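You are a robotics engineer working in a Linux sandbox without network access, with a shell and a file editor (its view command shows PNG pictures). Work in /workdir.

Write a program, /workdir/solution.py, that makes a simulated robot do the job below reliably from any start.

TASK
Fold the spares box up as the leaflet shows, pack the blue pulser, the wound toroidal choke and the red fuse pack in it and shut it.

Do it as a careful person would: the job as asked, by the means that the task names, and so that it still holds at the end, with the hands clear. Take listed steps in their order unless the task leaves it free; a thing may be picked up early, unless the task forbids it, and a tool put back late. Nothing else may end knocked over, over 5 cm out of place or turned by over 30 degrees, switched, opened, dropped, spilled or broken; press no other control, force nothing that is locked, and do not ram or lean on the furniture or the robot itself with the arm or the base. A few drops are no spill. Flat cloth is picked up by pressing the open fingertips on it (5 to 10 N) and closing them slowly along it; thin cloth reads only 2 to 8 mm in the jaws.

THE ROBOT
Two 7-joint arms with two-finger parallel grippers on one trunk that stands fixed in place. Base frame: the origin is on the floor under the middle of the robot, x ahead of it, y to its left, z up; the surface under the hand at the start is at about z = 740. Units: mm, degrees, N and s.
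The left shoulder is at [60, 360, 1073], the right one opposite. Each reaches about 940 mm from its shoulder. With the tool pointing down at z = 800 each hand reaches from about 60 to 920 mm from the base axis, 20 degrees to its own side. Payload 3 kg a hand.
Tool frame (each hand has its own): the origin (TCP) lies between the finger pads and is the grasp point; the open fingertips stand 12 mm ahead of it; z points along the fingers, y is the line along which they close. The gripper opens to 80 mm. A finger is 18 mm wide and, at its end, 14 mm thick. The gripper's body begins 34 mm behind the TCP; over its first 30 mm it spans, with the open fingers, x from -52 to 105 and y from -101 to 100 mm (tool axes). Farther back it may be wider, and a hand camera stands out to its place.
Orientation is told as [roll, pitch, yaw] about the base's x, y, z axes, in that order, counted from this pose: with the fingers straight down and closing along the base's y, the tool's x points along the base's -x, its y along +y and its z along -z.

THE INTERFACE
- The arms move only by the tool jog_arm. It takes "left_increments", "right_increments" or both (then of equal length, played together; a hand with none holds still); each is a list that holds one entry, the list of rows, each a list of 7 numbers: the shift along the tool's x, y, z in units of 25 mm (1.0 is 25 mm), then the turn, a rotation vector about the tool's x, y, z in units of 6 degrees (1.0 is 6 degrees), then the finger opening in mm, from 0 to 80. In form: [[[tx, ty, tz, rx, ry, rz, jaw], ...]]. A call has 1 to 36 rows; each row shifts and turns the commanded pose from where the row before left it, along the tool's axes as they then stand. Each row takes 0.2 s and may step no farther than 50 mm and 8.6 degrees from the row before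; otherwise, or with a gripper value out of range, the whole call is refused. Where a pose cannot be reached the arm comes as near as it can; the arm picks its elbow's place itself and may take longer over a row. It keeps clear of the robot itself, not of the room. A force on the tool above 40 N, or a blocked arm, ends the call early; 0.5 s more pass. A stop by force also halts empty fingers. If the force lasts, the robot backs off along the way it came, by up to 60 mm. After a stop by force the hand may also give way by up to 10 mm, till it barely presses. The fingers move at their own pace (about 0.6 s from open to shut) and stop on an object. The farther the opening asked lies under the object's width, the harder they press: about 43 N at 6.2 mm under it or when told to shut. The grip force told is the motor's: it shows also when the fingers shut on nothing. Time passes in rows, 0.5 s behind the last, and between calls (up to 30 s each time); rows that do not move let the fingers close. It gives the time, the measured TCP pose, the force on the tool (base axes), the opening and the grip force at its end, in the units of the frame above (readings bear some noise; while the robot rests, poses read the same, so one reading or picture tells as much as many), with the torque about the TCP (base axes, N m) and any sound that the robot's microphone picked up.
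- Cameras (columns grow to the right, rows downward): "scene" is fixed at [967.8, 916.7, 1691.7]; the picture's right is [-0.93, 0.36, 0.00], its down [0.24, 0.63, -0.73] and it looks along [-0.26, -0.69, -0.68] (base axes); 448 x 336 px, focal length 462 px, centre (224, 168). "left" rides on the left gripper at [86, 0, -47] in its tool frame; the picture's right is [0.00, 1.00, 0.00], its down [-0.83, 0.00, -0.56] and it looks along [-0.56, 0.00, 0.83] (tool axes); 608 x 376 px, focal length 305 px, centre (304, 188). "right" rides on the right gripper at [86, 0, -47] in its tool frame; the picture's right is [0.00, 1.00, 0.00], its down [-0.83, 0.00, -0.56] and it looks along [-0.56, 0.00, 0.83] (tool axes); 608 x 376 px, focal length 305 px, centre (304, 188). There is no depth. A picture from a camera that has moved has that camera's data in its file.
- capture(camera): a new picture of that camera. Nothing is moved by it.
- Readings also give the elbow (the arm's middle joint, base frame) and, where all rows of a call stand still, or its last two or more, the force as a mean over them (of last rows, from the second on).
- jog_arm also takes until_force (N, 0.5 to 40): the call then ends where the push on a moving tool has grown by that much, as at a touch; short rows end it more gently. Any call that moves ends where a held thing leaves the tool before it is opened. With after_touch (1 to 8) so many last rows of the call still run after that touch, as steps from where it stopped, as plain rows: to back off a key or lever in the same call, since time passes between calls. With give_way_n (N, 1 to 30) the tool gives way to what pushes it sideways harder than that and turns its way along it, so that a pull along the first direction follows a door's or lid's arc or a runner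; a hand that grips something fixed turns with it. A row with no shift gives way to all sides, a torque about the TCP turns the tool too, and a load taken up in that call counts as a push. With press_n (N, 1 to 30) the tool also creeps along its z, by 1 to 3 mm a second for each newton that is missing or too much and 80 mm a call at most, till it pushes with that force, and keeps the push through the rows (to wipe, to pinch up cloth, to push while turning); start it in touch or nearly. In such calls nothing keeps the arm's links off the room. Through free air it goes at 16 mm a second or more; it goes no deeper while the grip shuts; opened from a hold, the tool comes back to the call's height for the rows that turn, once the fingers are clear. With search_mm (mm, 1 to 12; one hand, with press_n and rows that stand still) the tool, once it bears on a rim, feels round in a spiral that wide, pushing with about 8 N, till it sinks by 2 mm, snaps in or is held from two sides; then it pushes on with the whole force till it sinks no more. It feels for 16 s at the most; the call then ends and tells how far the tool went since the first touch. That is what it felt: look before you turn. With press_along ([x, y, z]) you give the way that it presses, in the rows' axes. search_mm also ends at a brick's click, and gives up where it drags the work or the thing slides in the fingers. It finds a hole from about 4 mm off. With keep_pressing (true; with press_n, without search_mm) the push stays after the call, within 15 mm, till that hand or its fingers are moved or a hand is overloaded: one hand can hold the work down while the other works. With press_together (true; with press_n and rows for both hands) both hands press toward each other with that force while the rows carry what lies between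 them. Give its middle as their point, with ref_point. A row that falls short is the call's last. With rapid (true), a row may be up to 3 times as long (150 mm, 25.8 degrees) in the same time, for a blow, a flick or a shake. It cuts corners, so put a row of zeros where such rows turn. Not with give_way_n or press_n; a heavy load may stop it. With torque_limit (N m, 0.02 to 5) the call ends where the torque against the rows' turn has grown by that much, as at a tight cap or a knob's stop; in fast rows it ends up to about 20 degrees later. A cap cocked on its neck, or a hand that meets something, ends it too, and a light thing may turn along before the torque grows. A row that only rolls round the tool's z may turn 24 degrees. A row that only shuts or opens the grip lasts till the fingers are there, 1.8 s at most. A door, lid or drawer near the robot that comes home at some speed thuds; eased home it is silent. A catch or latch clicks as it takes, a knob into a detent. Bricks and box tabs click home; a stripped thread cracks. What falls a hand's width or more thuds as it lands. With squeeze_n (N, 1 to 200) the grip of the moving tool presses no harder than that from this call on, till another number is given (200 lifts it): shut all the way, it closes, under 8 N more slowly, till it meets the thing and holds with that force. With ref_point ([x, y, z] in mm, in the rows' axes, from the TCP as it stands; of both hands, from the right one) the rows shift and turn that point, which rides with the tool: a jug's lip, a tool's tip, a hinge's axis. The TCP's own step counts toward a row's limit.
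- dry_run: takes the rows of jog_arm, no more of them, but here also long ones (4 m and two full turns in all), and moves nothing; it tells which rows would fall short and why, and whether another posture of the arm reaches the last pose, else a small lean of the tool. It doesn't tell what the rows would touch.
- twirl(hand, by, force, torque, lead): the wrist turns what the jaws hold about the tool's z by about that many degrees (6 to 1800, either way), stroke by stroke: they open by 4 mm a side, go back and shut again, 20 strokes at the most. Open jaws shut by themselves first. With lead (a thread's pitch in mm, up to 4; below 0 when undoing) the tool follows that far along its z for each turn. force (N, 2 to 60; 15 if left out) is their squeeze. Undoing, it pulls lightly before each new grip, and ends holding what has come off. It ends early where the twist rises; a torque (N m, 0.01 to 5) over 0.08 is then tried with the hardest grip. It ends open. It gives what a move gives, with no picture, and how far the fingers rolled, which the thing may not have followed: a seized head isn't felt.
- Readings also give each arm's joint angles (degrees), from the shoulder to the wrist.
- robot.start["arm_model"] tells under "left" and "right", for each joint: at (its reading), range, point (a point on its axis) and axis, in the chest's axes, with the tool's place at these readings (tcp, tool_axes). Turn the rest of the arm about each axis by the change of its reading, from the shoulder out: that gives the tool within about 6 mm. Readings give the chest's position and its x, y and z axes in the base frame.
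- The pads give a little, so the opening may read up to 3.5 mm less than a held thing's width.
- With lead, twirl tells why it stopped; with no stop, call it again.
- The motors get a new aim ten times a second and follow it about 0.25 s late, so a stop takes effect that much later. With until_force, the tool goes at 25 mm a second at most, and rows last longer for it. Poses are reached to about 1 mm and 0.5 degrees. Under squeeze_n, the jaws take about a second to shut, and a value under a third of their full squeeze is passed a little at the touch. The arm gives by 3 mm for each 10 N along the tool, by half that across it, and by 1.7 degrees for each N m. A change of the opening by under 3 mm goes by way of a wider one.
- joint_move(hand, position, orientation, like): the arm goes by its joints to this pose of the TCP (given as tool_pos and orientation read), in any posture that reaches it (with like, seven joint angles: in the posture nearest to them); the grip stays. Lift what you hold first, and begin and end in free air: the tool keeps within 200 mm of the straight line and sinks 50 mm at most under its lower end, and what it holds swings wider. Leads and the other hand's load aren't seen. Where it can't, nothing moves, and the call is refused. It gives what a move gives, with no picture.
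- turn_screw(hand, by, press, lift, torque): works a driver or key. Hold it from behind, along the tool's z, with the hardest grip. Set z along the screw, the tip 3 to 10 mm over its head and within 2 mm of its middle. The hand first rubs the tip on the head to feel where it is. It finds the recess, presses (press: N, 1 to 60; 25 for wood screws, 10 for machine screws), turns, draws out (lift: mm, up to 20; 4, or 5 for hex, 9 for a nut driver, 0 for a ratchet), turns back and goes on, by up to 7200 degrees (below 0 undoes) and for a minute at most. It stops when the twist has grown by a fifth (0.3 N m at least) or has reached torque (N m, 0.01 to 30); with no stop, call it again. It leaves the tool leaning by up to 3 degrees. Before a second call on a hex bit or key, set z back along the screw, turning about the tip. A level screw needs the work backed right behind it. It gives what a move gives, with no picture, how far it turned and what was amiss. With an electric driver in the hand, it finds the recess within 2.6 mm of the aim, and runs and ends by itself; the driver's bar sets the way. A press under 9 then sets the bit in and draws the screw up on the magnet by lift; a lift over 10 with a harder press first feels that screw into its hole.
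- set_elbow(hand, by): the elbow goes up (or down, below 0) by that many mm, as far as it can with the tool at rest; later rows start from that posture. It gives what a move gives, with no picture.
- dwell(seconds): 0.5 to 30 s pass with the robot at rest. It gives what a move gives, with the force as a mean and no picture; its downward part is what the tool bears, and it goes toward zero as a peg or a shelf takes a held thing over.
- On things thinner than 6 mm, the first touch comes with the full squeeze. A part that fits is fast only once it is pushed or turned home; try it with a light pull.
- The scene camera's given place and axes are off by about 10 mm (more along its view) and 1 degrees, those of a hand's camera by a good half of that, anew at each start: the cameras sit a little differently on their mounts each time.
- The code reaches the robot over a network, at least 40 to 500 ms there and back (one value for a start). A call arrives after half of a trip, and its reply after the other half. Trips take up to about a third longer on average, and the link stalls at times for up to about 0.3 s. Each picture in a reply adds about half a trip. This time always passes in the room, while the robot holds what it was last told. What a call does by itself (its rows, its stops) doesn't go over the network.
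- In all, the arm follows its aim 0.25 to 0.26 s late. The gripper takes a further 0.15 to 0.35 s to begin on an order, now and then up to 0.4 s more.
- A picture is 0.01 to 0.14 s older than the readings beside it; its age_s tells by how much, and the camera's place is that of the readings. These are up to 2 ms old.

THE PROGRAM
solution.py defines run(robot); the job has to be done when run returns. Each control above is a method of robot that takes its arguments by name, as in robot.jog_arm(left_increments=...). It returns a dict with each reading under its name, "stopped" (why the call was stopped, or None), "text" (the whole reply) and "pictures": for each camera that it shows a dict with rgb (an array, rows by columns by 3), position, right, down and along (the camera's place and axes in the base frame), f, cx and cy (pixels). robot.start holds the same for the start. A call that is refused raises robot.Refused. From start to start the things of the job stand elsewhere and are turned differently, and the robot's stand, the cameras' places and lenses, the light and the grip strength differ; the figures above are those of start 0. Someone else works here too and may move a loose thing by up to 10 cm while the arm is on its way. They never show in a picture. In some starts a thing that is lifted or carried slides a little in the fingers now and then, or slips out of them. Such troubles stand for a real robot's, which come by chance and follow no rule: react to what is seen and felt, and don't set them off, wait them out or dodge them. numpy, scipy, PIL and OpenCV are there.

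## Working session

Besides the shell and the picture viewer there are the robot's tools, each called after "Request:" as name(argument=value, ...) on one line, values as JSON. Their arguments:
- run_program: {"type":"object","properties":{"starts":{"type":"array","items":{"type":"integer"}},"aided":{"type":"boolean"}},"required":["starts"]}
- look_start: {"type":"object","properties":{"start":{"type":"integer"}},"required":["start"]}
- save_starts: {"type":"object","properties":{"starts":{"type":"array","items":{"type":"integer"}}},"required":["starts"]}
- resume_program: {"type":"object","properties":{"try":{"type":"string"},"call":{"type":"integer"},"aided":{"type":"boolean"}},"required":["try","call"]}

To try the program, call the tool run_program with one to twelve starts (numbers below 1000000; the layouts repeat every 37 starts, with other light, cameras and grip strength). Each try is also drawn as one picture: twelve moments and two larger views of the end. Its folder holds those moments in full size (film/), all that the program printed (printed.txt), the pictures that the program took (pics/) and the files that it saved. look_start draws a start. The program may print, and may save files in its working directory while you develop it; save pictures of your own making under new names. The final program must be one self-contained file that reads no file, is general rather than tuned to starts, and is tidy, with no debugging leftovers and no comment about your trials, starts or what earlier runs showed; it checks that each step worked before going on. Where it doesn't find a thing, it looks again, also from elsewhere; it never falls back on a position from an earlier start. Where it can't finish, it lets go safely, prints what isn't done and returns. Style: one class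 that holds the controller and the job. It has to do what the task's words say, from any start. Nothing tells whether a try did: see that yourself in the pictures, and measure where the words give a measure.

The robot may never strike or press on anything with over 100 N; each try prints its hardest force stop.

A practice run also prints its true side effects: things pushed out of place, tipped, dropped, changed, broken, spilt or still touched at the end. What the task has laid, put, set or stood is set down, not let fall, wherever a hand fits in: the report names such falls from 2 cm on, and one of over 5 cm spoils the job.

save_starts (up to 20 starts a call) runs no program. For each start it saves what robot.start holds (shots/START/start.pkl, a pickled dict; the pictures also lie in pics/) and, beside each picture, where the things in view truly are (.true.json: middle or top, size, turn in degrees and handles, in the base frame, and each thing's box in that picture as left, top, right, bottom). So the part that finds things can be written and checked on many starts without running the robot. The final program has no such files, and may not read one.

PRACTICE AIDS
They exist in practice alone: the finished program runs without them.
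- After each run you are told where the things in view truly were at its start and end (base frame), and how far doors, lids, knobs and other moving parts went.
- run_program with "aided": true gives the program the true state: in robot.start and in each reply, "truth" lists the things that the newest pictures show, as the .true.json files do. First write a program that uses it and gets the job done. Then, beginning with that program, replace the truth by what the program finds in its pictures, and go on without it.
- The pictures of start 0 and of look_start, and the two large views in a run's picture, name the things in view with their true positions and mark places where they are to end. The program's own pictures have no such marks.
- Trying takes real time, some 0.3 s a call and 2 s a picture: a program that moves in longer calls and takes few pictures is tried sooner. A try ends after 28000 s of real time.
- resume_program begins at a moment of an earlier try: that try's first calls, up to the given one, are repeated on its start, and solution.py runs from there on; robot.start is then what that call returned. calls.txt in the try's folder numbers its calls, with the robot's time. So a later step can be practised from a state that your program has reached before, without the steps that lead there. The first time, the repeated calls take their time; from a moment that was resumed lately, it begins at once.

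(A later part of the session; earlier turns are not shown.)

```bash
cd /workdir && wc -l src/* && cat src/a_head.py src/b_motion.py
```

```text
  193 src/a_head.py
  233 src/b_motion.py
  301 src/c_vision.py
  494 src/d_job.py
    3 src/e_run.py
 1224 total
"""Folds the spares box up, packs the three parts into it and shuts it.

The job is planned in the box frame: its origin lies on the table under the middle of the box's
floor, y points to the lid and z up. The "lid hand" works from the +y and -x sides and the "tray
hand" from the -y and +x sides; x is mirrored where that keeps the arms from crossing.

A hand's pose is [x, y, z, az, lx, ly, jaw]: the point between the fingertips, the azimuth of its
camera, the lean of its wrist toward x and y, and the opening. Units are mm, degrees and N.
"""
import contextlib
import itertools
import re

import cv2
import numpy as np
from scipy.optimize import differential_evolution
from scipy.spatial.transform import Rotation

HANDS = ('left', 'right')
CAMERAS = (*HANDS, 'scene')
BACKDROP, INNER_FACE, OUTER_FACE = range(3)
FINGER_ROW = 284  # the fingers fill a hand's picture from here down
GOOD_FIT, POOR_FIT = .66, .55  # shares of the box's edges that the pictures bear out
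CAMERA_SPREAD = (5, 5, 5, .7, .7, .7, 2.5)
POSE = ('x', 'y', 'z', 'az', 'lx', 'ly', 'jaw')
TABLE = 740.0
SHOULDER = {'left': np.array([60., 360, 1073]), 'right': np.array([60., -360, 1073])}
MID_AZIMUTH = {'left': 97., 'right': 263.}  # the middle of each wrist's range
ARM_CRAMPED, ARM_SPAN = 350.0, 708.0  # shoulder to wrist: where the elbow swings out, and nearly stretched
HIGH_Z = 260.0  # fingertips at this height keep the gripper above the leaflet
PARKING = {'left': ((430, 340, 1040), (440, 430, 1040)), 'right': ((410, -170, 1040), (530, -260, 1250))}
FINGER = 9.0  # half a finger's width
FINGER_END = 14.0  # a fingertip's thickness
SKIM = 0.9  # height at which a fingertip meets the edge of flat card

# The blank's creases, and the widths of the panels beyond them.
SIDE_X, SIDE_WIDTH = 81.5, 48.3
WING_X, WING_WIDTH = 77.0, 39.5
FLAP_Y, FLAP_WIDTH = 275.2, 39.8
EAR_Y, WALL_Y, TOP_Y, INNER_Y = 75.7, 79.1, 127.2, 133.8
CARD = 3.0

# Each panel's parent, outward azimuth and outline from its crease on. Only the half at +x is given.
HALF_BLANK = {
    'floor': (None, 90, [(SIDE_X, -WALL_Y), (SIDE_X, WALL_Y)]),
    'front wall': ('floor', -90, [(83, -WALL_Y), (83, -TOP_Y)]),
    'wall top': ('front wall', -90, [(78.5, -TOP_Y), (78.5, -INNER_Y)]),
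    'inner wall': ('wall top', -90, [(78.5, -INNER_Y), (75.5, -180)]),
    'back wall': ('floor', 90, [(SIDE_X, WALL_Y), (SIDE_X, TOP_Y)]),
    'lid': ('back wall', 90, [(WING_X, TOP_Y), (WING_X, FLAP_Y)]),
    'flap': ('lid', 90, [(72, FLAP_Y), (61, 315)]),
    '{} side': ('floor', 0, [(SIDE_X, -EAR_Y), (129.8, -EAR_Y), (129.8, EAR_Y), (SIDE_X, EAR_Y)]),
    '{} front ear': ('{} side', -90, [(84.7, -EAR_Y), (84.7, -135), (118, -135), (127.8, -116), (127.8, -EAR_Y)]),
    '{} back ear': ('{} side', 90, [(84.7, EAR_Y), (84.7, 131), (118, 131), (127.8, 112), (127.8, EAR_Y)]),
    '{} wing': ('lid', 0, [(WING_X, 132), (92, 137), (105, 152), (116.5, 174), (116.5, 254), (WING_X, 270)]),
}

FRONT, BACK = ('front wall', 'wall top', 'inner wall'), ('back wall', 'lid', 'flap')

# The angles at which a panel may come to rest.
RANGES = {'floor': (0, 0), 'side': (0, 115), 'front ear': (-45, 115), 'back ear': (-45, 115),
          'front wall': (0, 93), 'wall top': (0, 95), 'inner wall': (0, 125),
          'back wall': (0, 92), 'lid': (-5, 120), 'wing': (0, 125), 'flap': (0, 110)}

# Size of each part, and its place in the box with the camera's azimuth there.
PARTS = {'blue pulser': (46, 55, 21), 'wound toroidal choke': (42, 42, 20), 'red fuse pack': (52, 30, 20)}
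PLACES = {'blue pulser': (20, -25, -90), 'wound toroidal choke': (26, 41, -90), 'red fuse pack': (-39, 12, 180)}
FLAT, *TIPPED = [0, 1, 2], [0, 2, 1], [1, 2, 0]  # the ways in which a part's axes can lie

# The leaflet's printed face, from the middle of its foot; it leans back toward +y.
LEAFLET = np.array([(-210, 0, 0), (210, 0, 0), (210, 134, 265), (-210, 134, 265)], float)

# The gripper's body, its camera and the wrist: spans in the tool's x and y and in height over the fingertips.
HAND_BOXES = [((-27, 27), (-100, 100), (46, 115)), ((-52, 105), (-25, 25), (52, 100)), ((-52, 52), (-52, 52), (115, 280))]


def vec(*values):
    return np.array(values, float)


def unit(v):
    return v / np.linalg.norm(v)


def cos(degrees):
    return np.cos(np.radians(degrees))


def sin(degrees):
    return np.sin(np.radians(degrees))


def heading(degrees):
    return vec(cos(degrees), sin(degrees))


def azimuth(v):
    return np.degrees(np.arctan2(v[1], v[0]))


def wrap(angle, middle=0.0):
    return (angle - middle + 180) % 360 - 180 + middle


def ramp(value, nought, one):
    return np.clip((value - nought) / (one - nought), 0, 1)


def sample(image, pixels):
    return cv2.remap(image.astype(np.float32, copy=False), pixels.astype(np.float32), None, cv2.INTER_LINEAR,
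                     borderMode=cv2.BORDER_REPLICATE)


def rotation(rotvec):
    return cv2.Rodrigues(np.radians(np.asarray(rotvec, float)))[0]


def along_outline(corners, spacing):
    """Points along a closed outline, and the outline's direction at each."""
    points, directions = [], []
    for start, end in zip(corners, np.roll(corners, -1, 0)):
        count = int(np.linalg.norm(end - start) / spacing) + 1
        points += [start + (end - start) * (i + .5) / count for i in range(count)]
        directions += [unit(end - start)] * count
    return np.array(points), np.array(directions)


def rectangle(centre, yaw, size, z):
    corners = np.array([(-1, -1, 0), (1, -1, 0), (1, 1, 0), (-1, 1, 0)]) * size / 2
    return corners @ rotation((0, 0, yaw)).T + (*centre[:2], z)


def whole_blank():
    """Each panel's parent, a point on its crease, the crease's direction and the outline in the card's middle plane."""
    panels = {}
    for name, (parent, az, half) in HALF_BLANK.items():
        for word, side in (('left', -1), ('right', 1)):
            corners = half if '{}' in name else half + [(-x, y) for x, y in half[::-1]]
            outline = np.array([(side * x, y, CARD / 2) for x, y in corners])
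            panels[name.format(word)] = parent and parent.format(word), outline[0], vec(sin(az), -side * cos(az), 0), outline
    return panels


def edge_samples(outline):
    """Pairs of close points along the edges of both faces."""
    points, directions = along_outline(outline, 7)
    pairs = np.stack([points, points + directions], 1)
    return np.concatenate([pairs + (0, 0, side * CARD / 2) for side in (-1, 1)])


PANELS = whole_blank()
ANGLE_LIMITS = np.array([RANGES[re.sub('left |right ', '', name)] for name in PANELS], float)
EDGE_SAMPLES = {name: edge_samples(panel[3]) for name, panel in PANELS.items()}
CHOKE_RING = np.array([(*radius * heading(az), z) for radius, z in ((16, -2), (18, 2), (16, 6), (12, 8)) for az in range(0, 360, 20)])


def lowest(cost, bounds, guess, effort):
    guess = np.clip(guess, bounds[:, 0] + 1e-6, bounds[:, 1] - 1e-6)
    return differential_evolution(cost, bounds, x0=guess, popsize=7, maxiter=effort, tol=0, polish=False, seed=0).x


def prepared(camera, picture):
    """A picture, cut off above the fingers, with the colour maps that the fits use."""
    rgb = picture['rgb'][:FINGER_ROW if camera in HANDS else None]
    red, green, blue = np.moveaxis(np.log(cv2.GaussianBlur(rgb.astype(np.float32), (0, 0), .9) + 6), 2, 0)
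    warmth, tint = red - blue, green - (red + blue) / 2
    greyish = (abs(warmth) < .3) & (abs(tint) < .1)
    if greyish.any():
        warmth, tint = warmth - np.percentile(warmth[greyish], 25), tint - np.median(tint[greyish])
    brown = ramp(warmth, .25, .42) * ramp(tint, -.08, -.02) * ramp(tint, .28, .2)
    step = 9 if camera in HANDS else 5
    grid = np.mgrid[4:rgb.shape[1]:step, 4:rgb.shape[0]:step].reshape(2, -1).T
    return dict(picture, camera=camera, position=vec(*picture['position']),
                axes=np.column_stack([picture[key] for key in ('right', 'down', 'along')]),
                light=green, warmth=warmth, grid=grid, brown=cv2.blur(brown, (5, 5))[grid[:, 1], grid[:, 0]],
                colours=dict(zip(PARTS, (warmth < -.4, tint > .12 + abs(warmth - .1) / 4, (tint < -.2) & (warmth > .35)))))


def coloured_points(part, eye):
    """Points whose hull is what an eye sees of a part's colour, both from the part's middle. The pulser's ends are black."""
    if part == 'wound toroidal choke':
        return CHOKE_RING
    signs, half = np.array(list(itertools.product((-1, 1), repeat=3))), vec(*PARTS[part]) / 2
    if part == 'blue pulser':
        return signs[(signs * eye > (half[0] + np.linalg.norm(eye) / 9, np.inf, 0)).any(1)] * (half - (0, 1.5, 0))
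    return signs * half


def to(x=None, y=None, z=None, **more):
    """A waypoint in the box frame; what it leaves out stays as it is. n is its least number of rows."""
    return {key: value for key, value in dict(x=x, y=y, z=z, **more).items() if value is not None}


class BoxPacker:
    def __init__(self, robot):
        self.robot = robot
        self.reading = robot.start
        self.aim = {hand: self.measured(hand) for hand in HANDS}
        self.origin, self.yaw, self.mirror = vec(0, 0, TABLE), 0.0, 1
        self.lid_hand, self.tray_hand = HANDS
        self.first_origin = self.origin
        self.angle = dict.fromkeys(PANELS, 0.0)
        self.free_z = 130.0
        self.parts, self.leaflet, self.carrier = {}, None, None
        self.camera_fix = {camera: np.zeros(7) for camera in CAMERAS}  # shift, turn, per cent of focal length

    # ------------------------------------------------------------------ frames

    @property
    def box_axes(self):
        return rotation((0, 0, self.yaw)) * (self.mirror, 1, 1)

    @staticmethod
    def tool_axes(pose):
        return rotation((-pose[5], pose[4], 0)) @ rotation((0, 0, pose[3])) * (1, -1, -1)

    def other(self, hand):
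        return HANDS[1 - HANDS.index(hand)]

    def measured(self, hand):
        axes = Rotation.from_euler('xyz', self.reading[hand + '_orientation'], degrees=True).as_matrix()
        axes = axes * (-1, 1, -1)
        up = -axes[:, 2]
        lean = heading(azimuth(up)) * np.degrees(np.arctan2(np.hypot(*up[:2]), up[2]))
        camera = azimuth(rotation((lean[1], -lean[0], 0)) @ axes[:, 0])
        return vec(*(self.reading[hand + '_tool_pos'] - 12 * up), wrap(camera, MID_AZIMUTH[hand]), *lean,
                   np.clip(self.reading[hand + '_width'], 0, 80))

    def in_box(self, pose):
        axes = self.box_axes.T
        return vec(*axes @ (pose[:3] - self.origin), azimuth(axes[:2, :2] @ heading(pose[3])),
                   *axes[:2, :2] @ pose[4:6], pose[6])

    def in_base(self, hand, pose):
        axes = self.box_axes
        camera = wrap(azimuth(axes[:2, :2] @ heading(pose[3])), MID_AZIMUTH[hand])
        return vec(*(axes @ pose[:3] + self.origin), camera, *axes[:2, :2] @ pose[4:6], pose[6])

    def resolve(self, hand, waypoint, before=None):
        """The pose in the base frame that a waypoint stands for."""
        local = self.in_box(self.aim[hand] if before is None else before)
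        return self.in_base(hand, vec(*(waypoint.get(key, value) for key, value in zip(POSE, local))))

    def waypoint(self, pose):
        return dict(zip(POSE, self.in_box(pose)))

    def place(self, hand):
        return self.in_box(self.measured(hand))

    def force(self, hand):
        return self.box_axes.T @ self.reading[hand + '_force']

    def wrist(self, hand, pose):
        axes = self.tool_axes(pose)
        top = pose[:3] - 222 * axes[:, 2]
        return top + 88 * unit(axes[:, :2] @ axes[:, :2].T @ (SHOULDER[hand] - top))

    def stretch(self, hand, pose):
        return np.linalg.norm(self.wrist(hand, pose) - SHOULDER[hand])

    def within_reach(self, hand, waypoint):
        """The waypoint, drawn toward the shoulder as far as it has to be."""
        pose = self.resolve(hand, waypoint)
        while self.stretch(hand, pose) > ARM_SPAN:
            pose[:2] += 4 * unit((SHOULDER[hand] - pose[:3])[:2])
        return dict(waypoint, **to(*self.in_box(pose)[:2]))

    def share_work(self):
        """The lid goes to the hand on the side that it points to."""
        leftward = heading(azimuth(self.origin) + 83)
        self.lid_hand, self.tray_hand = HANDS if heading(self.yaw + 90) @ leftward > 0 else HANDS[::-1]
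        self.mirror = -1 if (heading(self.yaw) @ leftward > 0) == (self.lid_hand == 'left') else 1

    # ------------------------------------------------------------------ motion

    def interpolate(self, hand, waypoints, before=None):
        pose, poses = self.aim[hand] if before is None else before, []
        for waypoint in waypoints:
            goal = self.resolve(hand, waypoint, pose)
            step = goal - pose
            rows = np.ceil(max(np.linalg.norm(step[:3]) / 40, np.linalg.norm(step[3:6]) / 7.5, waypoint.get('n', 1)))
            poses += [vec(*(pose + step * i / rows)[:6], goal[6]) for i in range(1, int(rows) + 1)]
            pose = goal
        return poses

    def increments(self, pose, poses):
        rows = []
        for goal in poses:
            old, new = self.tool_axes(pose), self.tool_axes(goal)
            shift = goal[:3] - pose[:3] - 12 * (new[:, 2] - old[:, 2])
            turn = Rotation.from_matrix(old.T @ new).as_rotvec(degrees=True)
            rows.append(vec(*old.T @ shift / 25, *turn / 6, goal[6]).tolist())
            pose = goal
        return [rows]

    def jog(self, tracks, **options):
        rows = {hand + '_increments': self.increments(self.aim[hand], poses) for hand, poses in tracks.items()}
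        self.reading = self.robot.jog_arm(**rows, **options)
        self.aim.update({hand: poses[-1].copy() for hand, poses in tracks.items()})
        text = self.reading['text']
        if self.reading['stopped'] or 'out of reach' in text:
            for hand in HANDS:
                self.aim[hand][:6] = self.measured(hand)[:6]
        return text

    def move(self, paths, resumes=2, **options):
        """Leads the hands through their waypoints together, going on after a passing jolt. Returns what was told."""
        tracks = {hand: self.interpolate(hand, waypoints) for hand, waypoints in paths.items()}
        told = ''
        while any(tracks.values()):
            rows = max(map(len, tracks.values()))
            tracks = {hand: poses + poses[-1:] * (rows - len(poses)) for hand, poses in tracks.items()}
            before = {hand: self.aim[hand].copy() for hand in HANDS}
            text = self.jog({hand: poses[:36] for hand, poses in tracks.items()}, **options)
            told += text
            stop = self.reading['stopped'] or ''
            short = [hand for hand, poses in tracks.items() if np.linalg.norm((poses[:36][-1] - self.aim[hand])[:3]) > 6]
            if not stop and not short:
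                tracks = {hand: poses[36:] for hand, poses in tracks.items()}
                continue
            if resumes and 'the other arm' in text:
                for hand in HANDS:
                    self.raise_elbow(hand, -30, 400)
            elif resumes and not stop and re.search('joint [13] at its end', text):
                self.reading = self.robot.set_elbow(hand=short[0], by=-50)
            elif not resumes or not stop or re.search(r'blocked \((?!hand on something outside)', stop):
                raise InterruptedError('a hand was stopped' if stop else 'a hand could not reach its place')
            resumes, options = resumes - 1, {}
            row = re.search(r'row (\d+)', stop or text)
            done = max(0, (int(row.group(1)) if row else min(rows, 36)) - 2)
            for hand in HANDS:
                rest = ([before[hand]] + tracks[hand])[done:] if hand in tracks else [before[hand]]
                tracks[hand] = [self.aim[hand] + (rest[0] - self.aim[hand]) * i / 4 for i in (1, 2, 3)] + rest
        return told

    def go(self, hand, *waypoints, **options):
        return self.move({hand: waypoints}, **options)

    def travel(self, hand, *waypoints):
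        """Moves a hand through free air. Near the shoulder the elbow swings out, so it is raised again every few rows."""
        poses = self.interpolate(hand, waypoints)
        while poses:
            rows = 4 if min(self.stretch(hand, pose) for pose in poses[:12]) < 480 else 12
            self.go(hand, *map(self.waypoint, poses[:rows]), resumes=0)
            poses = poses[rows:]
            self.raise_elbow(hand, -130, 25)

    def raise_elbow(self, hand, least, most):
        """Raises an elbow that has swung outward by less or more than that."""
        outward = unit(np.cross((0, 0, SHOULDER[hand][1]), self.wrist(hand, self.aim[hand]) - SHOULDER[hand]))
        if not least < (self.reading[hand + '_elbow'] - SHOULDER[hand]) @ outward < most:
            self.reading = self.robot.set_elbow(hand=hand, by=100)

    def untwist(self, hand):
        """Turns back an upper arm that has rolled over, since its joints would soon come to their ends."""
        swing, lift, roll, *forearm = map(float, self.reading[hand + '_joint angles'])
        half_turn = 180 if roll > 0 else -180
        if lift < 0 and abs(roll) > 50 and abs(swing + half_turn) < 150:
            with contextlib.suppress(self.robot.Refused):
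                self.reading = self.robot.joint_move(
                    hand=hand, position=self.reading[hand + '_tool_pos'], orientation=self.reading[hand + '_orientation'],
                    like=[swing + half_turn, -lift, roll - half_turn, *forearm])
        self.raise_elbow(hand, -50, 110)

    def upward(self, hand):
        return to(z=max(self.free_z, self.aim[hand][2] - TABLE), n=3)

    def rise(self):
        try:
            self.move({hand: [self.upward(hand)] for hand in HANDS})
        except InterruptedError:
            back = {hand: self.aim[hand] + vec(*25 * unit(SHOULDER[hand] - self.aim[hand][:3]), 0, 0, 0, 0) for hand in HANDS}
            self.move({hand: [to(*self.in_box(back[hand])[:3], n=3), self.upward(hand)] for hand in HANDS})

    def station(self, places):
        """Brings both hands above new places. Where one has to turn, they first make room for each other."""
        places = {hand: dict(place, z=self.free_z) for hand, place in places.items()}
        goals = {hand: self.resolve(hand, places[hand]) for hand in HANDS}
        paths = {hand: [self.upward(hand)] for hand in HANDS}
        steps = [goals[hand] - self.aim[hand] for hand in HANDS]
        if any(abs(step[3]) > 20 or step[2] < -50 for step in steps):
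            rows = int(max(max(abs(step[3]) / 7, np.linalg.norm(step[:3]) / 35) for step in steps)) + 1
            for poses, n in ((self.aim, 4), (goals, rows)):
                local = {hand: self.in_box(poses[hand]) for hand in HANDS}
                apart = unit(vec(-1, 1))
                lack = max(0, 250 - (local[self.lid_hand] - local[self.tray_hand])[:2] @ apart)
                for hand, share in ((self.lid_hand, .5), (self.tray_hand, -.5)):
                    x, y = local[hand][:2] + apart * lack * share
                    via = to(x, y, self.upward(hand)['z'], az=local[hand][3], lx=0, ly=0, n=n)
                    paths[hand].append(self.within_reach(hand, via))
        self.move({hand: paths[hand] + [dict(places[hand], n=4)] for hand in HANDS})
        for hand in HANDS:
            self.untwist(hand)
            self.aim[hand][:6] += .4 * (self.measured(hand) - self.aim[hand])[:6]
        return places

    def hold_and_reach(self, worker, start, hold, height=CARD, press=20):
        """The worker goes down to its start while the other hand pins the card to the table."""
        holder = self.other(worker)
        self.station({worker: start, holder: hold})
        rows = int(self.free_z / 35) + 1
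        touch = height + FINGER * sin(np.hypot(hold['lx'], hold['ly']))
        self.move({worker: [dict(start, z=start['z'] + 9, n=rows), to(z=start['z'] + 3, n=3), to(z=start['z'], n=4)],
                   holder: [dict(hold, z=touch + 8, n=rows), to(z=touch + 1, n=3), to(z=touch - press / 2.3, n=4)]})
        if self.force(holder)[2] < .8 * press:
            self.bear_on(holder, lambda depth: to(z=touch - depth), vec(0, 0, 1), press / 2.3 + 2.5, press - 1)

    def skim_table(self, hand, dip):
        """Brings the fingertips' lowest corner, dip under their middle, to just above the table top."""
        for _ in range(4):
            z = self.place(hand)[2] - dip
            if z < 1.4 and self.force(hand)[2] < 3:
                return
            self.aim[hand][2] += z - SKIM if z >= 1.4 else -.7
            self.go(hand, to(z=SKIM + dip, n=max(1, int(z * 1.5))))

    def bear_on(self, hand, waypoint_at, away, depth, push):
        """Pushes deeper until the card pushes back along `away`; returns the depth that it took."""
        lack = 0
        for _ in range(3):
            depth += min(2.5, lack / 1.5)
            self.go(hand, dict(waypoint_at(depth), n=4), to(n=2), resumes=4)
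            lack = push - self.force(hand) @ away
            if lack < 2.5:
                break
        return depth
```

```bash
cd /workdir && cat src/d_job.py src/e_run.py
```

```text
    # ------------------------------------------------------------------ folding

    def step(self, what, done, action, expected=None, tries=3):
        """Repeats an action until the pictures show that it has worked. It should leave panels at the expected angles."""
        for _ in range(tries):
            if done():
                return
            try:
                action()
            except InterruptedError as trouble:
                print(f'{what}: {trouble}')
                self.let_go()
            self.rise()
            self.survey(expected or {})
        if not done():
            raise RuntimeError(what)

    def crowding(self, axis):
        """From 0 to 1, how much room to the side the far arm needs when the hands work along the box's x or y."""
        in_line = self.box_axes[:2, axis] @ unit(self.origin[:2]) * (-1, 1)[axis]
        far_hand = self.lid_hand if in_line > 0 else self.tray_hand
        return np.interp(abs(in_line), {'left': (.85, 1), 'right': (.55, .92)}[far_hand], (0, 1))

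    def stagger(self):
        return 15 + 30 * self.crowding(1)

    def crease(self, panel):
        """Hand, point on the crease, outward azimuth, width and the hand's lean along the crease, to its own side."""
        if panel == 'flap':
            return self.lid_hand, vec(-15, FLAP_Y), 90, FLAP_WIDTH, vec(-14, 0)
        side = -1 if 'left' in panel else 1
        hand = self.lid_hand if side < 0 else self.tray_hand
        if 'side' in panel:
            def room(y):
                pose = self.in_base(hand, vec(side * (SIDE_X + SIDE_WIDTH + 16), y, 0, 90 - 90 * side, 0, 0, 30))
                return min(8, self.clearance(hand, pose, self.obstacles())) - abs(y + side * 30 * self.crowding(0)) / 20

            return hand, vec(side * SIDE_X, max(range(-50, 51, 5), key=room)), 90 - 90 * side, SIDE_WIDTH, vec(0, 0)
        if side < 0:
            return hand, vec(-WING_X, 200 + 25 * self.crowding(0)), 180, WING_WIDTH, vec(0, 0)
        return hand, vec(WING_X, 200), 0, WING_WIDTH, vec(0, -12)

    def lift_edge(self, hand, across, outward, width, angle, crush=0):
        """Catches a flat panel's edge by friction and bends it up, so that a gap stays under it.

        The finger's arc shrinks by crush on the way, which drives the crease down onto the table.
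        """
        for _ in range(3):
            self.skim_table(hand, across(0, 0)['z'])
            depth = self.bear_on(hand, lambda d: across(FINGER + width - d, SKIM), vec(*outward, 0), 6, 13)
            arc = [(width - crush * ramp(a, 8, 40)) * heading(a) for a in (2, 5, 8, 12, *range(17, angle + 1, 7))]
            self.go(hand, *(across(FINGER + out - depth, SKIM + up) for out, up in arc))
            caught = self.force(hand) @ vec(*outward, 1) > 3
            self.origin = self.origin - self.box_axes[:, :2] @ outward * (depth - 3)
            self.go(hand, across(width + 17, 4 + width * sin(angle), n=3), across(width + 17, 7, n=2),
                    across(width + 17, 2.5, n=2))
            if caught:
                return

    def fold_panel(self, panel, bend_to, lean, hold_at, hold_lean):
        """Folds a side, wing or flap by bend_to degrees, from which it springs back by about two fifths."""
        hand, hinge, az, width, sway = self.crease(panel)
        outward, dip = heading(az), FINGER_END * sin(np.linalg.norm(sway))

        def across(distance, z, tilt=0, **more):
            lx, ly = tilt * outward + sway
            return to(*(hinge + outward * distance), z + dip, lx=lx, ly=ly, **more)

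        def under_edge(angle):
            return across(FINGER + (width - 4) * cos(angle), max(2.5, (width - 4) * sin(angle) - 6.5),
                          np.interp(angle, (12, 60), (0, min(lean, 10))))

        def on_face(angle, **more):
            radius, off = .66 * width, CARD / 2 + FINGER * abs(sin(angle + lean))
            return across(radius * cos(angle) + off * sin(angle), radius * sin(angle) - off * cos(angle), lean, **more)

        lx, ly = -hold_lean * outward
        hold = to(*hinge + hold_at, az=az + 180, lx=lx, ly=ly, jaw=80 if 'side' in panel else 60)
        now = self.angle[panel]
        first = float(np.clip(now - 15, 12, 60))
        start = across(width - 4, 7) if now < 10 else across(width * cos(now) + 15, under_edge(first)['z'] - dip)
        self.hold_and_reach(hand, dict(start, az=az, jaw=0 if dip else 30), hold)
        if now < 10:  # coming from over the card, the fingers cannot land on a part that lies close by
            self.go(hand, across(width + 15, 7, n=4), across(width + 15, 4, n=2), across(width + 15, SKIM, n=4))
            self.lift_edge(hand, across, outward, width, 38)
        path = [dict(under_edge(first), n=3)] + [under_edge(a) for a in np.linspace(first, 76, 8)[1:]]
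        if bend_to > 90:
            sweep = np.linspace(95, bend_to, 2 + int(bend_to - 95) // 15)
            path += [on_face(a, n=2 if a < 135 else 5) for a in sweep] + [to(n=14)]
            path += [on_face(a) for a in sweep[::-2]] + [across(22, .8 * width, lean, n=2)]
        self.go(hand, *path, across(width + 15, width, n=3))

    def fold_sides(self):
        left, right, y = 'left side', 'right side', 65 * self.crowding(0)
        self.step('raising the first side', lambda: self.angle[left] > 22,
                  lambda: self.fold_panel(left, 76, 10, (112, -y), 8), {left: 38})
        self.step('folding the second side', lambda: self.angle[right] > 72,
                  lambda: self.fold_panel(right, 156, 15, (-115, y), 12), {right: 82, 'right front ear': -25, 'right back ear': -25})
        self.step('folding the first side', lambda: self.angle[left] > 72,
                  lambda: self.fold_panel(left, 156, 20, (128, -y), 0), {left: 82, 'left front ear': -20, 'left back ear': -20})

    def fold_ear(self, ear, side, end):
        """Swings an ear inward with the pad of the outer finger; low at first, lest the side lean in."""
        hand, jaw, bend_to = self.lid_hand if end > 0 else self.tray_hand, 32, 154

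        def at(angle, z):
            off = CARD / 2 + 7 * abs(cos(angle)) + FINGER * abs(sin(angle))
            return to(side * (SIDE_X - 40 * sin(angle) + off * cos(angle) - 7 - jaw / 2),
                      end * (EAR_Y + 40 * cos(angle) + off * sin(angle)), z)

        hold = to(end * min(self.stagger(), 35), -end * 115, az=-end * 90, lx=0, ly=-end * 18, jaw=70)
        gap = 7 + SIDE_WIDTH * max(0, cos(self.angle[PANELS[ear][0]]))
        start = dict(at(min(-20, self.angle[ear]), 11), az=end * 90, lx=0, ly=end * 12, jaw=jaw + 2 * gap)
        self.hold_and_reach(hand, start, hold)
        self.go(hand, to(jaw=jaw, n=2), *(at(a, 11) for a in (-15, 0, 15, 30, 45)), at(60, 14), at(75, 18), at(90, 20),
                *(at(a, 20) for a in np.linspace(102, bend_to, 5)), to(n=18),
                *(at(a, 24) for a in np.linspace(bend_to - 15, 45, 5)))

    def fold_ears(self):
        for end, name in ((-1, 'front'), (1, 'back')):
            for side, ear in ((-1, f'left {name} ear'), (1, f'right {name} ear')):
                self.step(f'folding a {name} ear', lambda: self.angle[ear] > 65, lambda: self.fold_ear(ear, side, end), {ear: 85})

    def back_hold(self):
        return to(-self.stagger(), 114, az=90, lx=0, ly=20, jaw=50)

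    def curl_front(self):
        """Creases the inner wall and stands it up. Pushing down on its edge keeps the narrow wall top from giving way."""
        hand, width = self.tray_hand, 46

        def across(distance, z, **more):
            return to(0, -INNER_Y - distance, z, **more)

        def on_edge(angle):
            overlap = np.interp(angle, (25, 90), (5, 18))
            return across(FINGER - 4 + width * cos(angle), max(2.5, 2 + width * sin(angle) - overlap))

        def on_face(angle):
            return across(*(vec(FINGER, 3) + 27 * heading(angle) + CARD / 2 * heading(angle - 90)), n=2)

        now = self.front_slope()
        first = float(np.clip(now - 20, 12, 50))
        start = across(width + 15, SKIM if now < 12 else on_edge(first)['z'], az=-90, lx=0, ly=0, jaw=12)
        self.hold_and_reach(hand, start, self.back_hold(), press=25)
        if now < 12:
            self.lift_edge(hand, across, vec(0, -1), width, 66, crush=5)
        self.go(hand, dict(on_edge(first), n=3), *(on_edge(a) for a in np.linspace(first, 90, 10)[1:]),
                *(on_face(a) for a in (115, 132, 149)), to(n=8), across(2, 32, n=2), across(28, 55, n=2))

    def front_slope(self):
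        return sum(self.angle[panel] for panel in FRONT)

    def raise_front(self):
        hand = self.tray_hand

        def at(angle):
            return to(0, -WALL_Y - 50 * cos(angle) + 20 * sin(angle / 9), 22 + 49 * sin(angle), ly=angle / 9)

        self.hold_and_reach(hand, to(0, -135, 22, az=0, lx=0, ly=0, jaw=60), self.back_hold())
        self.go(hand, to(y=-130, jaw=0, n=6), *(at(a) for a in np.linspace(10, 88, 9)), to(n=10),
                to(y=-105, jaw=70, ly=0, n=4), to(y=-115, z=110, n=2))

    def roll_front(self):
        """Stands the front wall up, rolls the inner wall over the ears and down, and presses its tabs into the slots."""
        hand, x = self.tray_hand, max(0, self.stagger() - 22)

        def pad(y, z, lean=-15, jaw=60, n=2):
            """Places the end of the inner finger's pad."""
            return to(x, y - jaw / 2 * cos(lean), z + jaw / 2 * sin(lean), ly=lean, jaw=jaw, n=n)

        on_back_ears = to(0, EAR_Y + 2, az=90, lx=0, ly=20, jaw=80)
        self.hold_and_reach(hand, dict(pad(-160, 57), az=0, lx=0), on_back_ears, height=48, press=12)
        self.go(self.lid_hand, to(y=EAR_Y - 1, z=42, jaw=61, n=5))
        self.go(hand, pad(-124, 58, n=3), pad(-103, 65), pad(-70, 66, n=3), pad(-58, 55), pad(-54, 42),
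                pad(-51, 29, jaw=50), pad(-53, 18, -17, 36, 3))
        told = self.go(hand, to(y=-73, z=13, jaw=0, n=3), to(n=2))
        told += self.go(hand, to(y=-EAR_Y, z=11, ly=-8, n=4))
        told += self.go(hand, to(y=-EAR_Y, z=10, ly=0, n=4))
        self.go(self.lid_hand, to(y=84, z=56, n=2), to(-20, 115, 80, n=2))
        for _ in range(3):
            told += self.go(hand, to(z=3, n=3)) + self.go(hand, to(n=3), to(z=-7, n=6), to(n=4), squeeze_n=2)
            told += self.go(hand, to(z=0, n=4), squeeze_n=200)
            if 'click' in told:
                break
        self.go(hand, to(z=9, n=2), to(jaw=70, n=4))

    def fold_front(self):
        def edge_height():
            return self.outlines(self.angle)['inner wall'][1, 2] - TABLE

        self.step('lifting the inner wall', lambda: self.front_slope() > 55, self.curl_front, dict(zip(FRONT, (0, 15, 58))))
        self.step('raising the front wall', lambda: edge_height() > 68, self.raise_front, dict(zip(FRONT, (41, 12, 38))))
        self.step('locking the inner wall', lambda: self.front_slope() > 255, self.roll_front, dict(zip(FRONT, (89, 85, 95))))

    def slide_needed(self, lid_places, tray_places, most, height):
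        """The slide along y that brings these (x, y, az, lx, ly) in easy reach, with room for the hands from that height up.

        It had best end no farther than most from the first place.
        """
        slid, obstacles = self.box_axes[:, 1] @ (self.origin - self.first_origin), self.obstacles()

        def drawbacks(slide):
            poses = [(hand, self.in_base(hand, vec(x, y + slide, 0, *turn, 30)))
                     for hand, places in ((self.lid_hand, lid_places), (self.tray_hand, tray_places)) for x, y, *turn in places]
            stretches = [self.stretch(hand, pose) for hand, pose in poses]
            room = min(10, *(self.clearance(hand, self.backed(pose, height), obstacles) for hand, pose in poses))
            astray = max(most, slid + slide) - min(0, slide) / 2
            return max(ARM_SPAN, *stretches), astray - 2 * room, -min(ARM_CRAMPED, *stretches), abs(slide)

        return min(np.arange(-260, 240, 5.), key=drawbacks)

    def slide_blank(self, distance):
        """Draws the flat blank along its own length, with the fingertips of both hands pressed on it."""
        y = 0 if distance > 0 else -115
        places = self.station({self.lid_hand: to(-35, y + 240, az=90, lx=0, ly=0, jaw=60),
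                               self.tray_hand: to(35, y, az=-90, lx=0, ly=0, jaw=60)})
        self.move({hand: [dict(place, z=12), to(z=5, n=3), to(z=0, n=3),
                          to(y=place['y'] + distance, n=int(abs(distance) / 8) + 2), to(z=12, n=3)]
                   for hand, place in places.items()})
        self.origin = self.origin + self.box_axes[:, 1] * distance * .8

    def slide_tray(self, distance):
        """Draws the box along its own length by its front wall."""
        hand, grip, rows = self.tray_hand, to(0, -EAR_Y, az=0, lx=0, ly=0, jaw=50), int(abs(distance) / 20) + 2
        self.station({hand: grip, self.lid_hand: to(-70, 130 + max(distance, 0), az=90, lx=0, ly=0, jaw=50)})
        self.go(hand, dict(grip, z=22, n=5), to(jaw=0, n=5), to(y=distance - EAR_Y, n=rows), to(n=2), to(jaw=50, n=4))
        self.origin = self.origin + self.box_axes[:, 1] * distance

    def bring_in_reach(self, slide, *needs):
        self.step('sliding the box into reach', lambda: abs(self.slide_needed(*needs)) < 18,
                  lambda: slide(self.slide_needed(*needs)))

    def raise_lid(self):
        """Folds the back wall: one hand holds a side down while the other swings the lid up by its flap.

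        That opens the flap's crease, so the flap is bent over again on the way back.
        """
        hand, holder, room = self.lid_hand, self.tray_hand, self.crowding(0)
        top, top_lean = 96 - 10 * room, 30 - 14 * room

        def at(angle, lean, **more):
            tip = vec(WALL_Y, CARD / 2) + (FLAP_Y - WALL_Y) * heading(angle) + 19 * heading(90 + lean)
            return to(-46, *tip, lx=0, ly=-lean, **more)

        self.station({hand: dict(at(0, 0), y=FLAP_Y + 8, az=180, jaw=60),
                      holder: to(SIDE_X, -56, az=-90, lx=0, ly=-16 - 12 * room, jaw=40)})
        self.move({hand: [to(z=21, n=5), at(0, 0, jaw=0, n=6)], holder: [to(z=33, n=5), to(jaw=0, n=6), to(z=26, n=3)]})
        self.free_z = 200.0
        with contextlib.suppress(InterruptedError):  # a swing that is cut short still has to be eased back
            self.go(hand, *(at(a, top_lean * ramp(a, 25, top)) for a in np.linspace(6, top, 19)), to(n=17), resumes=1)
        pose = self.place(hand)
        back = np.linspace((azimuth(pose[1:3] - (WALL_Y, 0)) - 9, -pose[5]), (14, 47), 11)
        self.go(hand, *itertools.starmap(at, back), to(n=12), at(20, 30, n=2), at(26, 12, n=2), to(jaw=60, n=4),
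                to(z=self.free_z, n=3))
        self.go(holder, to(z=33, n=2), to(jaw=40, n=3))

    def fold_lid(self):
        self.bring_in_reach(self.slide_tray, [(-134, 200, 180, 0, 0), (-15, 332, 90, -14, 0)],
                            [(134, 200, 0, 0, -12), (47, 192, 0, 16, 0), (0, -EAR_Y, 0, 0, 0)], -70, 0)
        self.step('folding the flap', lambda: self.angle['flap'] > 52,
                  lambda: self.fold_panel('flap', 112, 15, (self.stagger() + 10, -103), 0), {'flap': 64})
        room = self.crowding(0)
        for wing, lean, hold_at in (('left wing', 11 + 5 * room, (124, -8 - 25 * room)), ('right wing', 11, (-124, 22 * room))):
            self.step('folding a wing', lambda: self.angle[wing] > 87,
                      lambda: self.fold_panel(wing, 178, lean, hold_at, lean), {wing: 95})
        self.bring_in_reach(self.slide_tray, [(-35, 283, 180, 0, 0), (-25, 265, 90, 0, 22)], [(25, -145, -90, 0, -25)], 15, 30)

    def fold_tray(self):
        self.bring_in_reach(self.slide_blank, [(-145, 0, 180, 0, 0), (92, 101, 90, 0, 12), (-92, 101, 90, 0, 12)],
                            [(145, 0, 0, 0, 0), (-92, -101, -90, 0, -12), (0, -195, 0, 0, -15)], 0, HIGH_Z)
        self.fold_sides()
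        self.fold_ears()
        self.fold_front()

    # ------------------------------------------------------------------ packing

    def obstacles(self, part=None, back_wall=None):
        """Points on the other parts, on the leaflet and, with its back wall at that angle, on the box."""
        outlines = [rectangle(centre, yaw, size, TABLE + size[2])
                    for name, (centre, yaw, size) in self.parts.items() if name != part]
        if back_wall is not None:
            outlines += self.outlines(dict(self.angle, **{'back wall': back_wall})).values()
        outlines += list(np.linspace(self.leaflet[:2], self.leaflet[:1:-1], 12))
        return np.concatenate([along_outline(outline, 15)[0] for outline in outlines])

    def clearance(self, hand, pose, points):
        """The least gap between these points and the hand or forearm. Shut jaws are taken to hold a part."""
        axes, span = self.tool_axes(pose), pose[6] / 2 + FINGER_END
        fingers = ((-FINGER, FINGER), (-span, span), (4, 46)) if pose[6] else ((-32, 32), (-42, 42), (-4, 46))
        boxes = np.array(HAND_BOXES + [fingers])
        outside = abs(((points - pose[:3]) @ axes * (1, 1, -1))[:, None] - boxes.mean(2)) - np.ptp(boxes, axis=2) / 2
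        gap = (np.linalg.norm(np.maximum(outside, 0), axis=2) + np.minimum(outside.max(2), 0)).min()
        wrist = self.wrist(hand, pose)
        forearm = unit(SHOULDER[hand] - wrist)
        nearest = wrist + np.outer(np.clip((points - wrist) @ forearm, -50, 400), forearm)
        to_own_shoulder = (np.linalg.norm((vec(wrist, pose[:3]) - SHOULDER[hand])[:, :2], axis=1) - (0, 70)).min()
        return min(gap, np.linalg.norm(points - nearest, axis=1).min() - 70, (to_own_shoulder - 250) / 3)

    def cheapest(self, options, points, room):
        """Of options (cost, hand, poses), the best once a lack of room around the poses is added to the cost."""
        best = np.inf, None, None
        for cost, hand, poses in sorted(options, key=lambda option: option[0]):
            total = cost
            for pose in poses:
                if total < best[0]:
                    total = max(total, cost + 3 * (room - self.clearance(hand, pose, points)))
            if total < best[0]:
                best = total, hand, poses
        return best

    def plan_grasp(self, part, back_wall):
        """The least awkward grasp as (cost, hand, pose). A far part is taken with the wrist leaning back."""
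        centre, yaw, size = self.parts[part]
        options = []
        for hand, turn in itertools.product(HANDS, range(0, 360, 15)):
            skew, az = abs(wrap(4 * turn)) / 4, wrap(yaw + turn, MID_AZIMUTH[hand])
            jaw, twist = min(80, size[0] * abs(sin(turn)) + size[1] * abs(cos(turn)) + 20), abs(az - MID_AZIMUTH[hand])
            for lean, short in ((0, 0), (-10, 0), (10, 0), (20, 0), (30, 0), (40, 0), (42, 10)):
                tip = centre + vec(*-short * heading(az), max(4, 2 + FINGER * abs(sin(lean)), size[2] - 30))
                pose = vec(*tip, az, *-lean * heading(az), jaw)
                if self.stretch(hand, pose) < ARM_SPAN + 5 and twist < 150:
                    cost = .6 * abs(lean) + .7 * skew + short + twist / 40
                    cost += (hand == 'left') * (8 + max(0, -centre[1]) / 5)
                    options.append((cost, hand, [pose + vec(0, 0, up, 0, 0, 0, 0) for up in (0, 50, 100)] + [self.backed(pose, 76)]))
        if not options:
            raise RuntimeError(f'reaching the {part}')
        cost, hand, poses = self.cheapest(options, self.obstacles(part, back_wall), 10)
        return cost, hand, poses[0]

    def plan_carry(self, part, back_wall, hand, grasp, x, y, az):
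        """A low way from a grasp to over a place, as (cost, poses). The hand comes upright on the way."""
        start, options = self.in_box(grasp), []
        low = 68 + np.hypot(*start[4:6]) / 2
        for z, turn, (share_x, share_y), out in itertools.product(
                (low, 130, 200), (0, -40, 40, -80, 80), ((.5, .5), (0, .7), (0, .2), (.7, 0)), (0, -30, 30, 70)):
            via = start[:2] + (vec(x, y) - start[:2]) * (share_x, share_y) + (out * np.sign(start[0]), 0)
            pose, poses = vec(*grasp[:2], TABLE + z, *grasp[3:6], 0), []
            for waypoint in (to(*via, az=start[3] + turn, lx=start[4] / 2, ly=start[5] / 2), to(x, y, lx=0, ly=0), to(az=az)):
                poses += self.interpolate(hand, [waypoint], pose)
                pose = poses[-1]
            strain = max(0, *(self.stretch(hand, pose) - ARM_SPAN - 5 for pose in poses))
            options.append(((z - low) / 4 + len(poses) / 8 + abs(out) / 30 + 20 * strain, hand, poses))
        return self.cheapest(options, self.obstacles(part, back_wall), 12)[::2]

    def park(self, hand):
        """Takes a hand away from the other one, then up and out to its own side."""
        back, out = (PARKING[hand] - self.origin) @ self.box_axes
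        if np.linalg.norm(self.in_box(self.aim[hand])[:3] - out) > 30:
            aside = to(y=min(0, self.place(hand)[1])) if hand == self.tray_hand else to()
            self.travel(hand, self.upward(hand), aside, to(*back[:2], lx=0, ly=0), to(*back), to(*out))

    def backed(self, pose, rise):
        """The pose drawn back along the tool until it is that much higher."""
        axis = self.tool_axes(pose)[:, 2]
        return pose + vec(*axis * rise / axis[2], 0, 0, 0, 0)

    def hover(self, hand, pose):
        """Takes one hand to a pose by a high way, with the other out of its way."""
        place = self.waypoint(pose)
        way = [dict(place, n=3)]
        self.park(self.other(hand))
        if np.linalg.norm((pose - self.aim[hand])[[0, 1, 3]]) > 25:
            way = [self.within_reach(hand, to(z=HIGH_Z)), self.within_reach(hand, dict(place, z=HIGH_Z))] + way
        self.travel(hand, *way)

    def pick(self, part):
        """Grips a part, after a look from close by. Returns the hand and its pose."""
        _, hand, grasp = self.plan_grasp(part, self.angle['back wall'])
        for _ in range(4):
            self.hover(hand, self.backed(grasp, 76))
            self.locate(part, hand)
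            _, hand, grasp = self.plan_grasp(part, self.angle['back wall'])
            if np.linalg.norm((self.backed(grasp, 76) - self.aim[hand])[[0, 1, 3]]) < 20:
                break
        self.hover(hand, self.backed(grasp, 76))
        self.go(hand, dict(self.waypoint(self.backed(grasp, 32)), n=2), resumes=0)
        self.go(hand, dict(self.waypoint(grasp), n=4), until_force=5, resumes=0)
        self.go(hand, to(jaw=0, n=4), resumes=0)
        if not min(self.parts[part][2][:2]) - 7 < self.reading[hand + '_width'] < grasp[6] - 5:
            raise InterruptedError('the grasp missed')
        self.carrier = hand
        return hand, grasp

    def transfer(self, part, x, y, az, floor):
        """Carries a part to a place and sets it down with a light grip, in which it can settle flat."""
        hand, grasp = self.pick(part)
        width = self.reading[hand + '_width']
        _, poses = self.plan_carry(part, self.angle['back wall'], hand, grasp, x, y, az)
        way = [self.waypoint(pose) for pose in poses]
        self.travel(hand, to(z=way[0]['z'], n=3), *way, to(z=floor + 12 + np.hypot(*grasp[4:6]) / 2, n=3))
        self.parts[part] = self.origin + self.box_axes @ (x, y, floor), *self.parts[part][1:]
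        self.go(hand, to(n=2), to(z=floor + 3.5, n=5), squeeze_n=8, resumes=0)
        self.carrier = None
        self.go(hand, to(jaw=min(80, width + 10), n=4), to(z=75, n=4), squeeze_n=200)
        self.locate(part, hand)

    def let_go(self):
        """Opens the hands, after lowering a part that is held until it touches down."""
        for hand in HANDS:
            jaw = max(70, self.aim[hand][6])
            if hand == self.carrier and self.reading[hand + '_width'] > 15:
                self.jog({hand: self.interpolate(hand, [to(z=5, n=12)])}, until_force=3)
                jaw = min(80, self.reading[hand + '_width'] + 16)
            self.jog({hand: self.interpolate(hand, [to(jaw=jaw, n=4)])}, squeeze_n=200)
        self.carrier = None

    def barred_by_lid(self, part):
        def cost(back_wall):
            grasp_cost, hand, grasp = self.plan_grasp(part, back_wall)
            return grasp_cost + self.plan_carry(part, back_wall, hand, grasp, *PLACES[part])[0]

        return cost(42) > cost(self.angle['back wall']) + 18

    def fetch(self, part):
        """Brings a part to where the box's side has lain."""
        side = np.sign(self.box_axes[:, 0] @ sum(centre - self.origin for centre, _, _ in self.parts.values()))
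        others = [centre for name, (centre, _, _) in self.parts.items() if name != part]

        def room(y):
            spot = self.origin + self.box_axes @ (side * 124, y, 0)
            return min([np.linalg.norm(spot - other) for other in others] + [90]) - abs(y - 30) / 10

        self.transfer(part, side * 124, max(range(-40, 71, 10), key=room), 90 + 90 * side, 0)

    def packed(self, part):
        """Whether a part lies about in its place, out of the way of the lid, its flap and its wings."""
        centre, yaw, size = self.parts[part]
        corners = ((rectangle(centre, yaw, size, TABLE) - self.origin) @ self.box_axes)[:, :2]
        clear = size[2] < 44 and abs(corners[:, 0]).max() < 72 and corners[:, 1].min() > -65
        return clear and np.linalg.norm(corners.mean(0) - PLACES[part][:2]) < 20

    def pack(self):
        for part in PARTS.keys() - self.parts.keys():
            self.seek(part)
        for part in PARTS:
            self.step(f'fetching the {part}', lambda: not self.barred_by_lid(part), lambda: self.fetch(part))
        self.step('folding the back wall', lambda: self.angle['back wall'] > 20, self.raise_lid, dict(zip(BACK, (35, 5, 53))))
        for part in PARTS:
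            self.step(f'packing the {part}', lambda: self.packed(part), lambda: self.transfer(part, *PLACES[part], CARD))

    # ------------------------------------------------------------------ shutting

    def shut_lid(self):
        """One hand swings the lid over; the other keeps the box from sliding and then tucks the flap in."""
        pusher, tucker, x = self.lid_hand, self.tray_hand, 26
        rest = min(self.lid_slope(), 35)
        wall_rises = (rest, 98) if self.angle['lid'] < 18 else (70, 155)  # a creased lid draws the wall up later

        def on_lid(slope, **more):
            wall = np.interp(slope, wall_rises, (rest, 90))
            lean = np.interp(slope, (130, 158, 170, 178), (22, 31, 31, 22))
            along, overlap = max(slope, 90 - lean), np.interp(slope, (55, 90), (20, 38))
            corner = vec(WALL_Y, CARD / 2) + (TOP_Y - WALL_Y) * heading(wall) + (FLAP_Y - TOP_Y) * heading(slope)
            off = CARD / 2 + FINGER * abs(sin(along + lean))
            return to(-x, *corner - overlap * heading(along) + off * heading(along - 90), ly=lean, **more)

        def tuck(y, z, n=3):
            return to(x, y - FINGER * cos(25), z - FINGER * sin(25), n=n)

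        start = on_lid(rest - 3)
        self.station({pusher: dict(start, y=start['y'] + 12 + FLAP_WIDTH * cos(rest + 50), az=90, lx=0, jaw=40),
                      tucker: dict(tuck(-100, 30), az=-90, lx=0, ly=-25, jaw=50)})
        self.move({pusher: [to(z=start['z'], n=6)], tucker: [tuck(-100, 30, 6), tuck(-82, 30)]})
        self.go(pusher, *(on_lid(a) for a in np.linspace(rest - 3, 130, 21)))
        self.go(tucker, tuck(-135, 30), dict(tuck(-135, 70), jaw=30))
        self.go(pusher, *(on_lid(a) for a in np.linspace(135, 158, 6)))
        for reach in (-60, -53, -46):
            self.go(tucker, tuck(reach, 69, 8))
            self.move({pusher: [on_lid(166, n=5), to(n=2)], tucker: [tuck(reach, 66, 5)]})
            if self.force(pusher)[2] < 10:
                break
            self.go(pusher, on_lid(158, n=2))
        self.move({pusher: [on_lid(170, n=4)], tucker: [tuck(-67, 65, 4)]})
        self.go(tucker, tuck(-130, 66, 4))
        self.go(pusher, on_lid(176, n=3), on_lid(180, n=4), to(n=10))
        self.go(pusher, to(z=75, n=3))

    def lid_slope(self):
        return self.angle['back wall'] + self.angle['lid']

    def is_shut(self):
        return self.lid_slope() > 173 and self.angle['back wall'] > 78

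    def run(self):
        try:
            self.find_all()
            self.fold_tray()
            self.fold_lid()
            self.pack()
            self.step('shutting the lid', self.is_shut, self.shut_lid, dict(zip(BACK, (89, 92, 87))))
        except (RuntimeError, InterruptedError, self.robot.Refused) as trouble:
            print(f'Not done: {trouble}, and all that follows it.')
            self.let_go()
            self.rise()

def run(robot):
    BoxPacker(robot).run()
```

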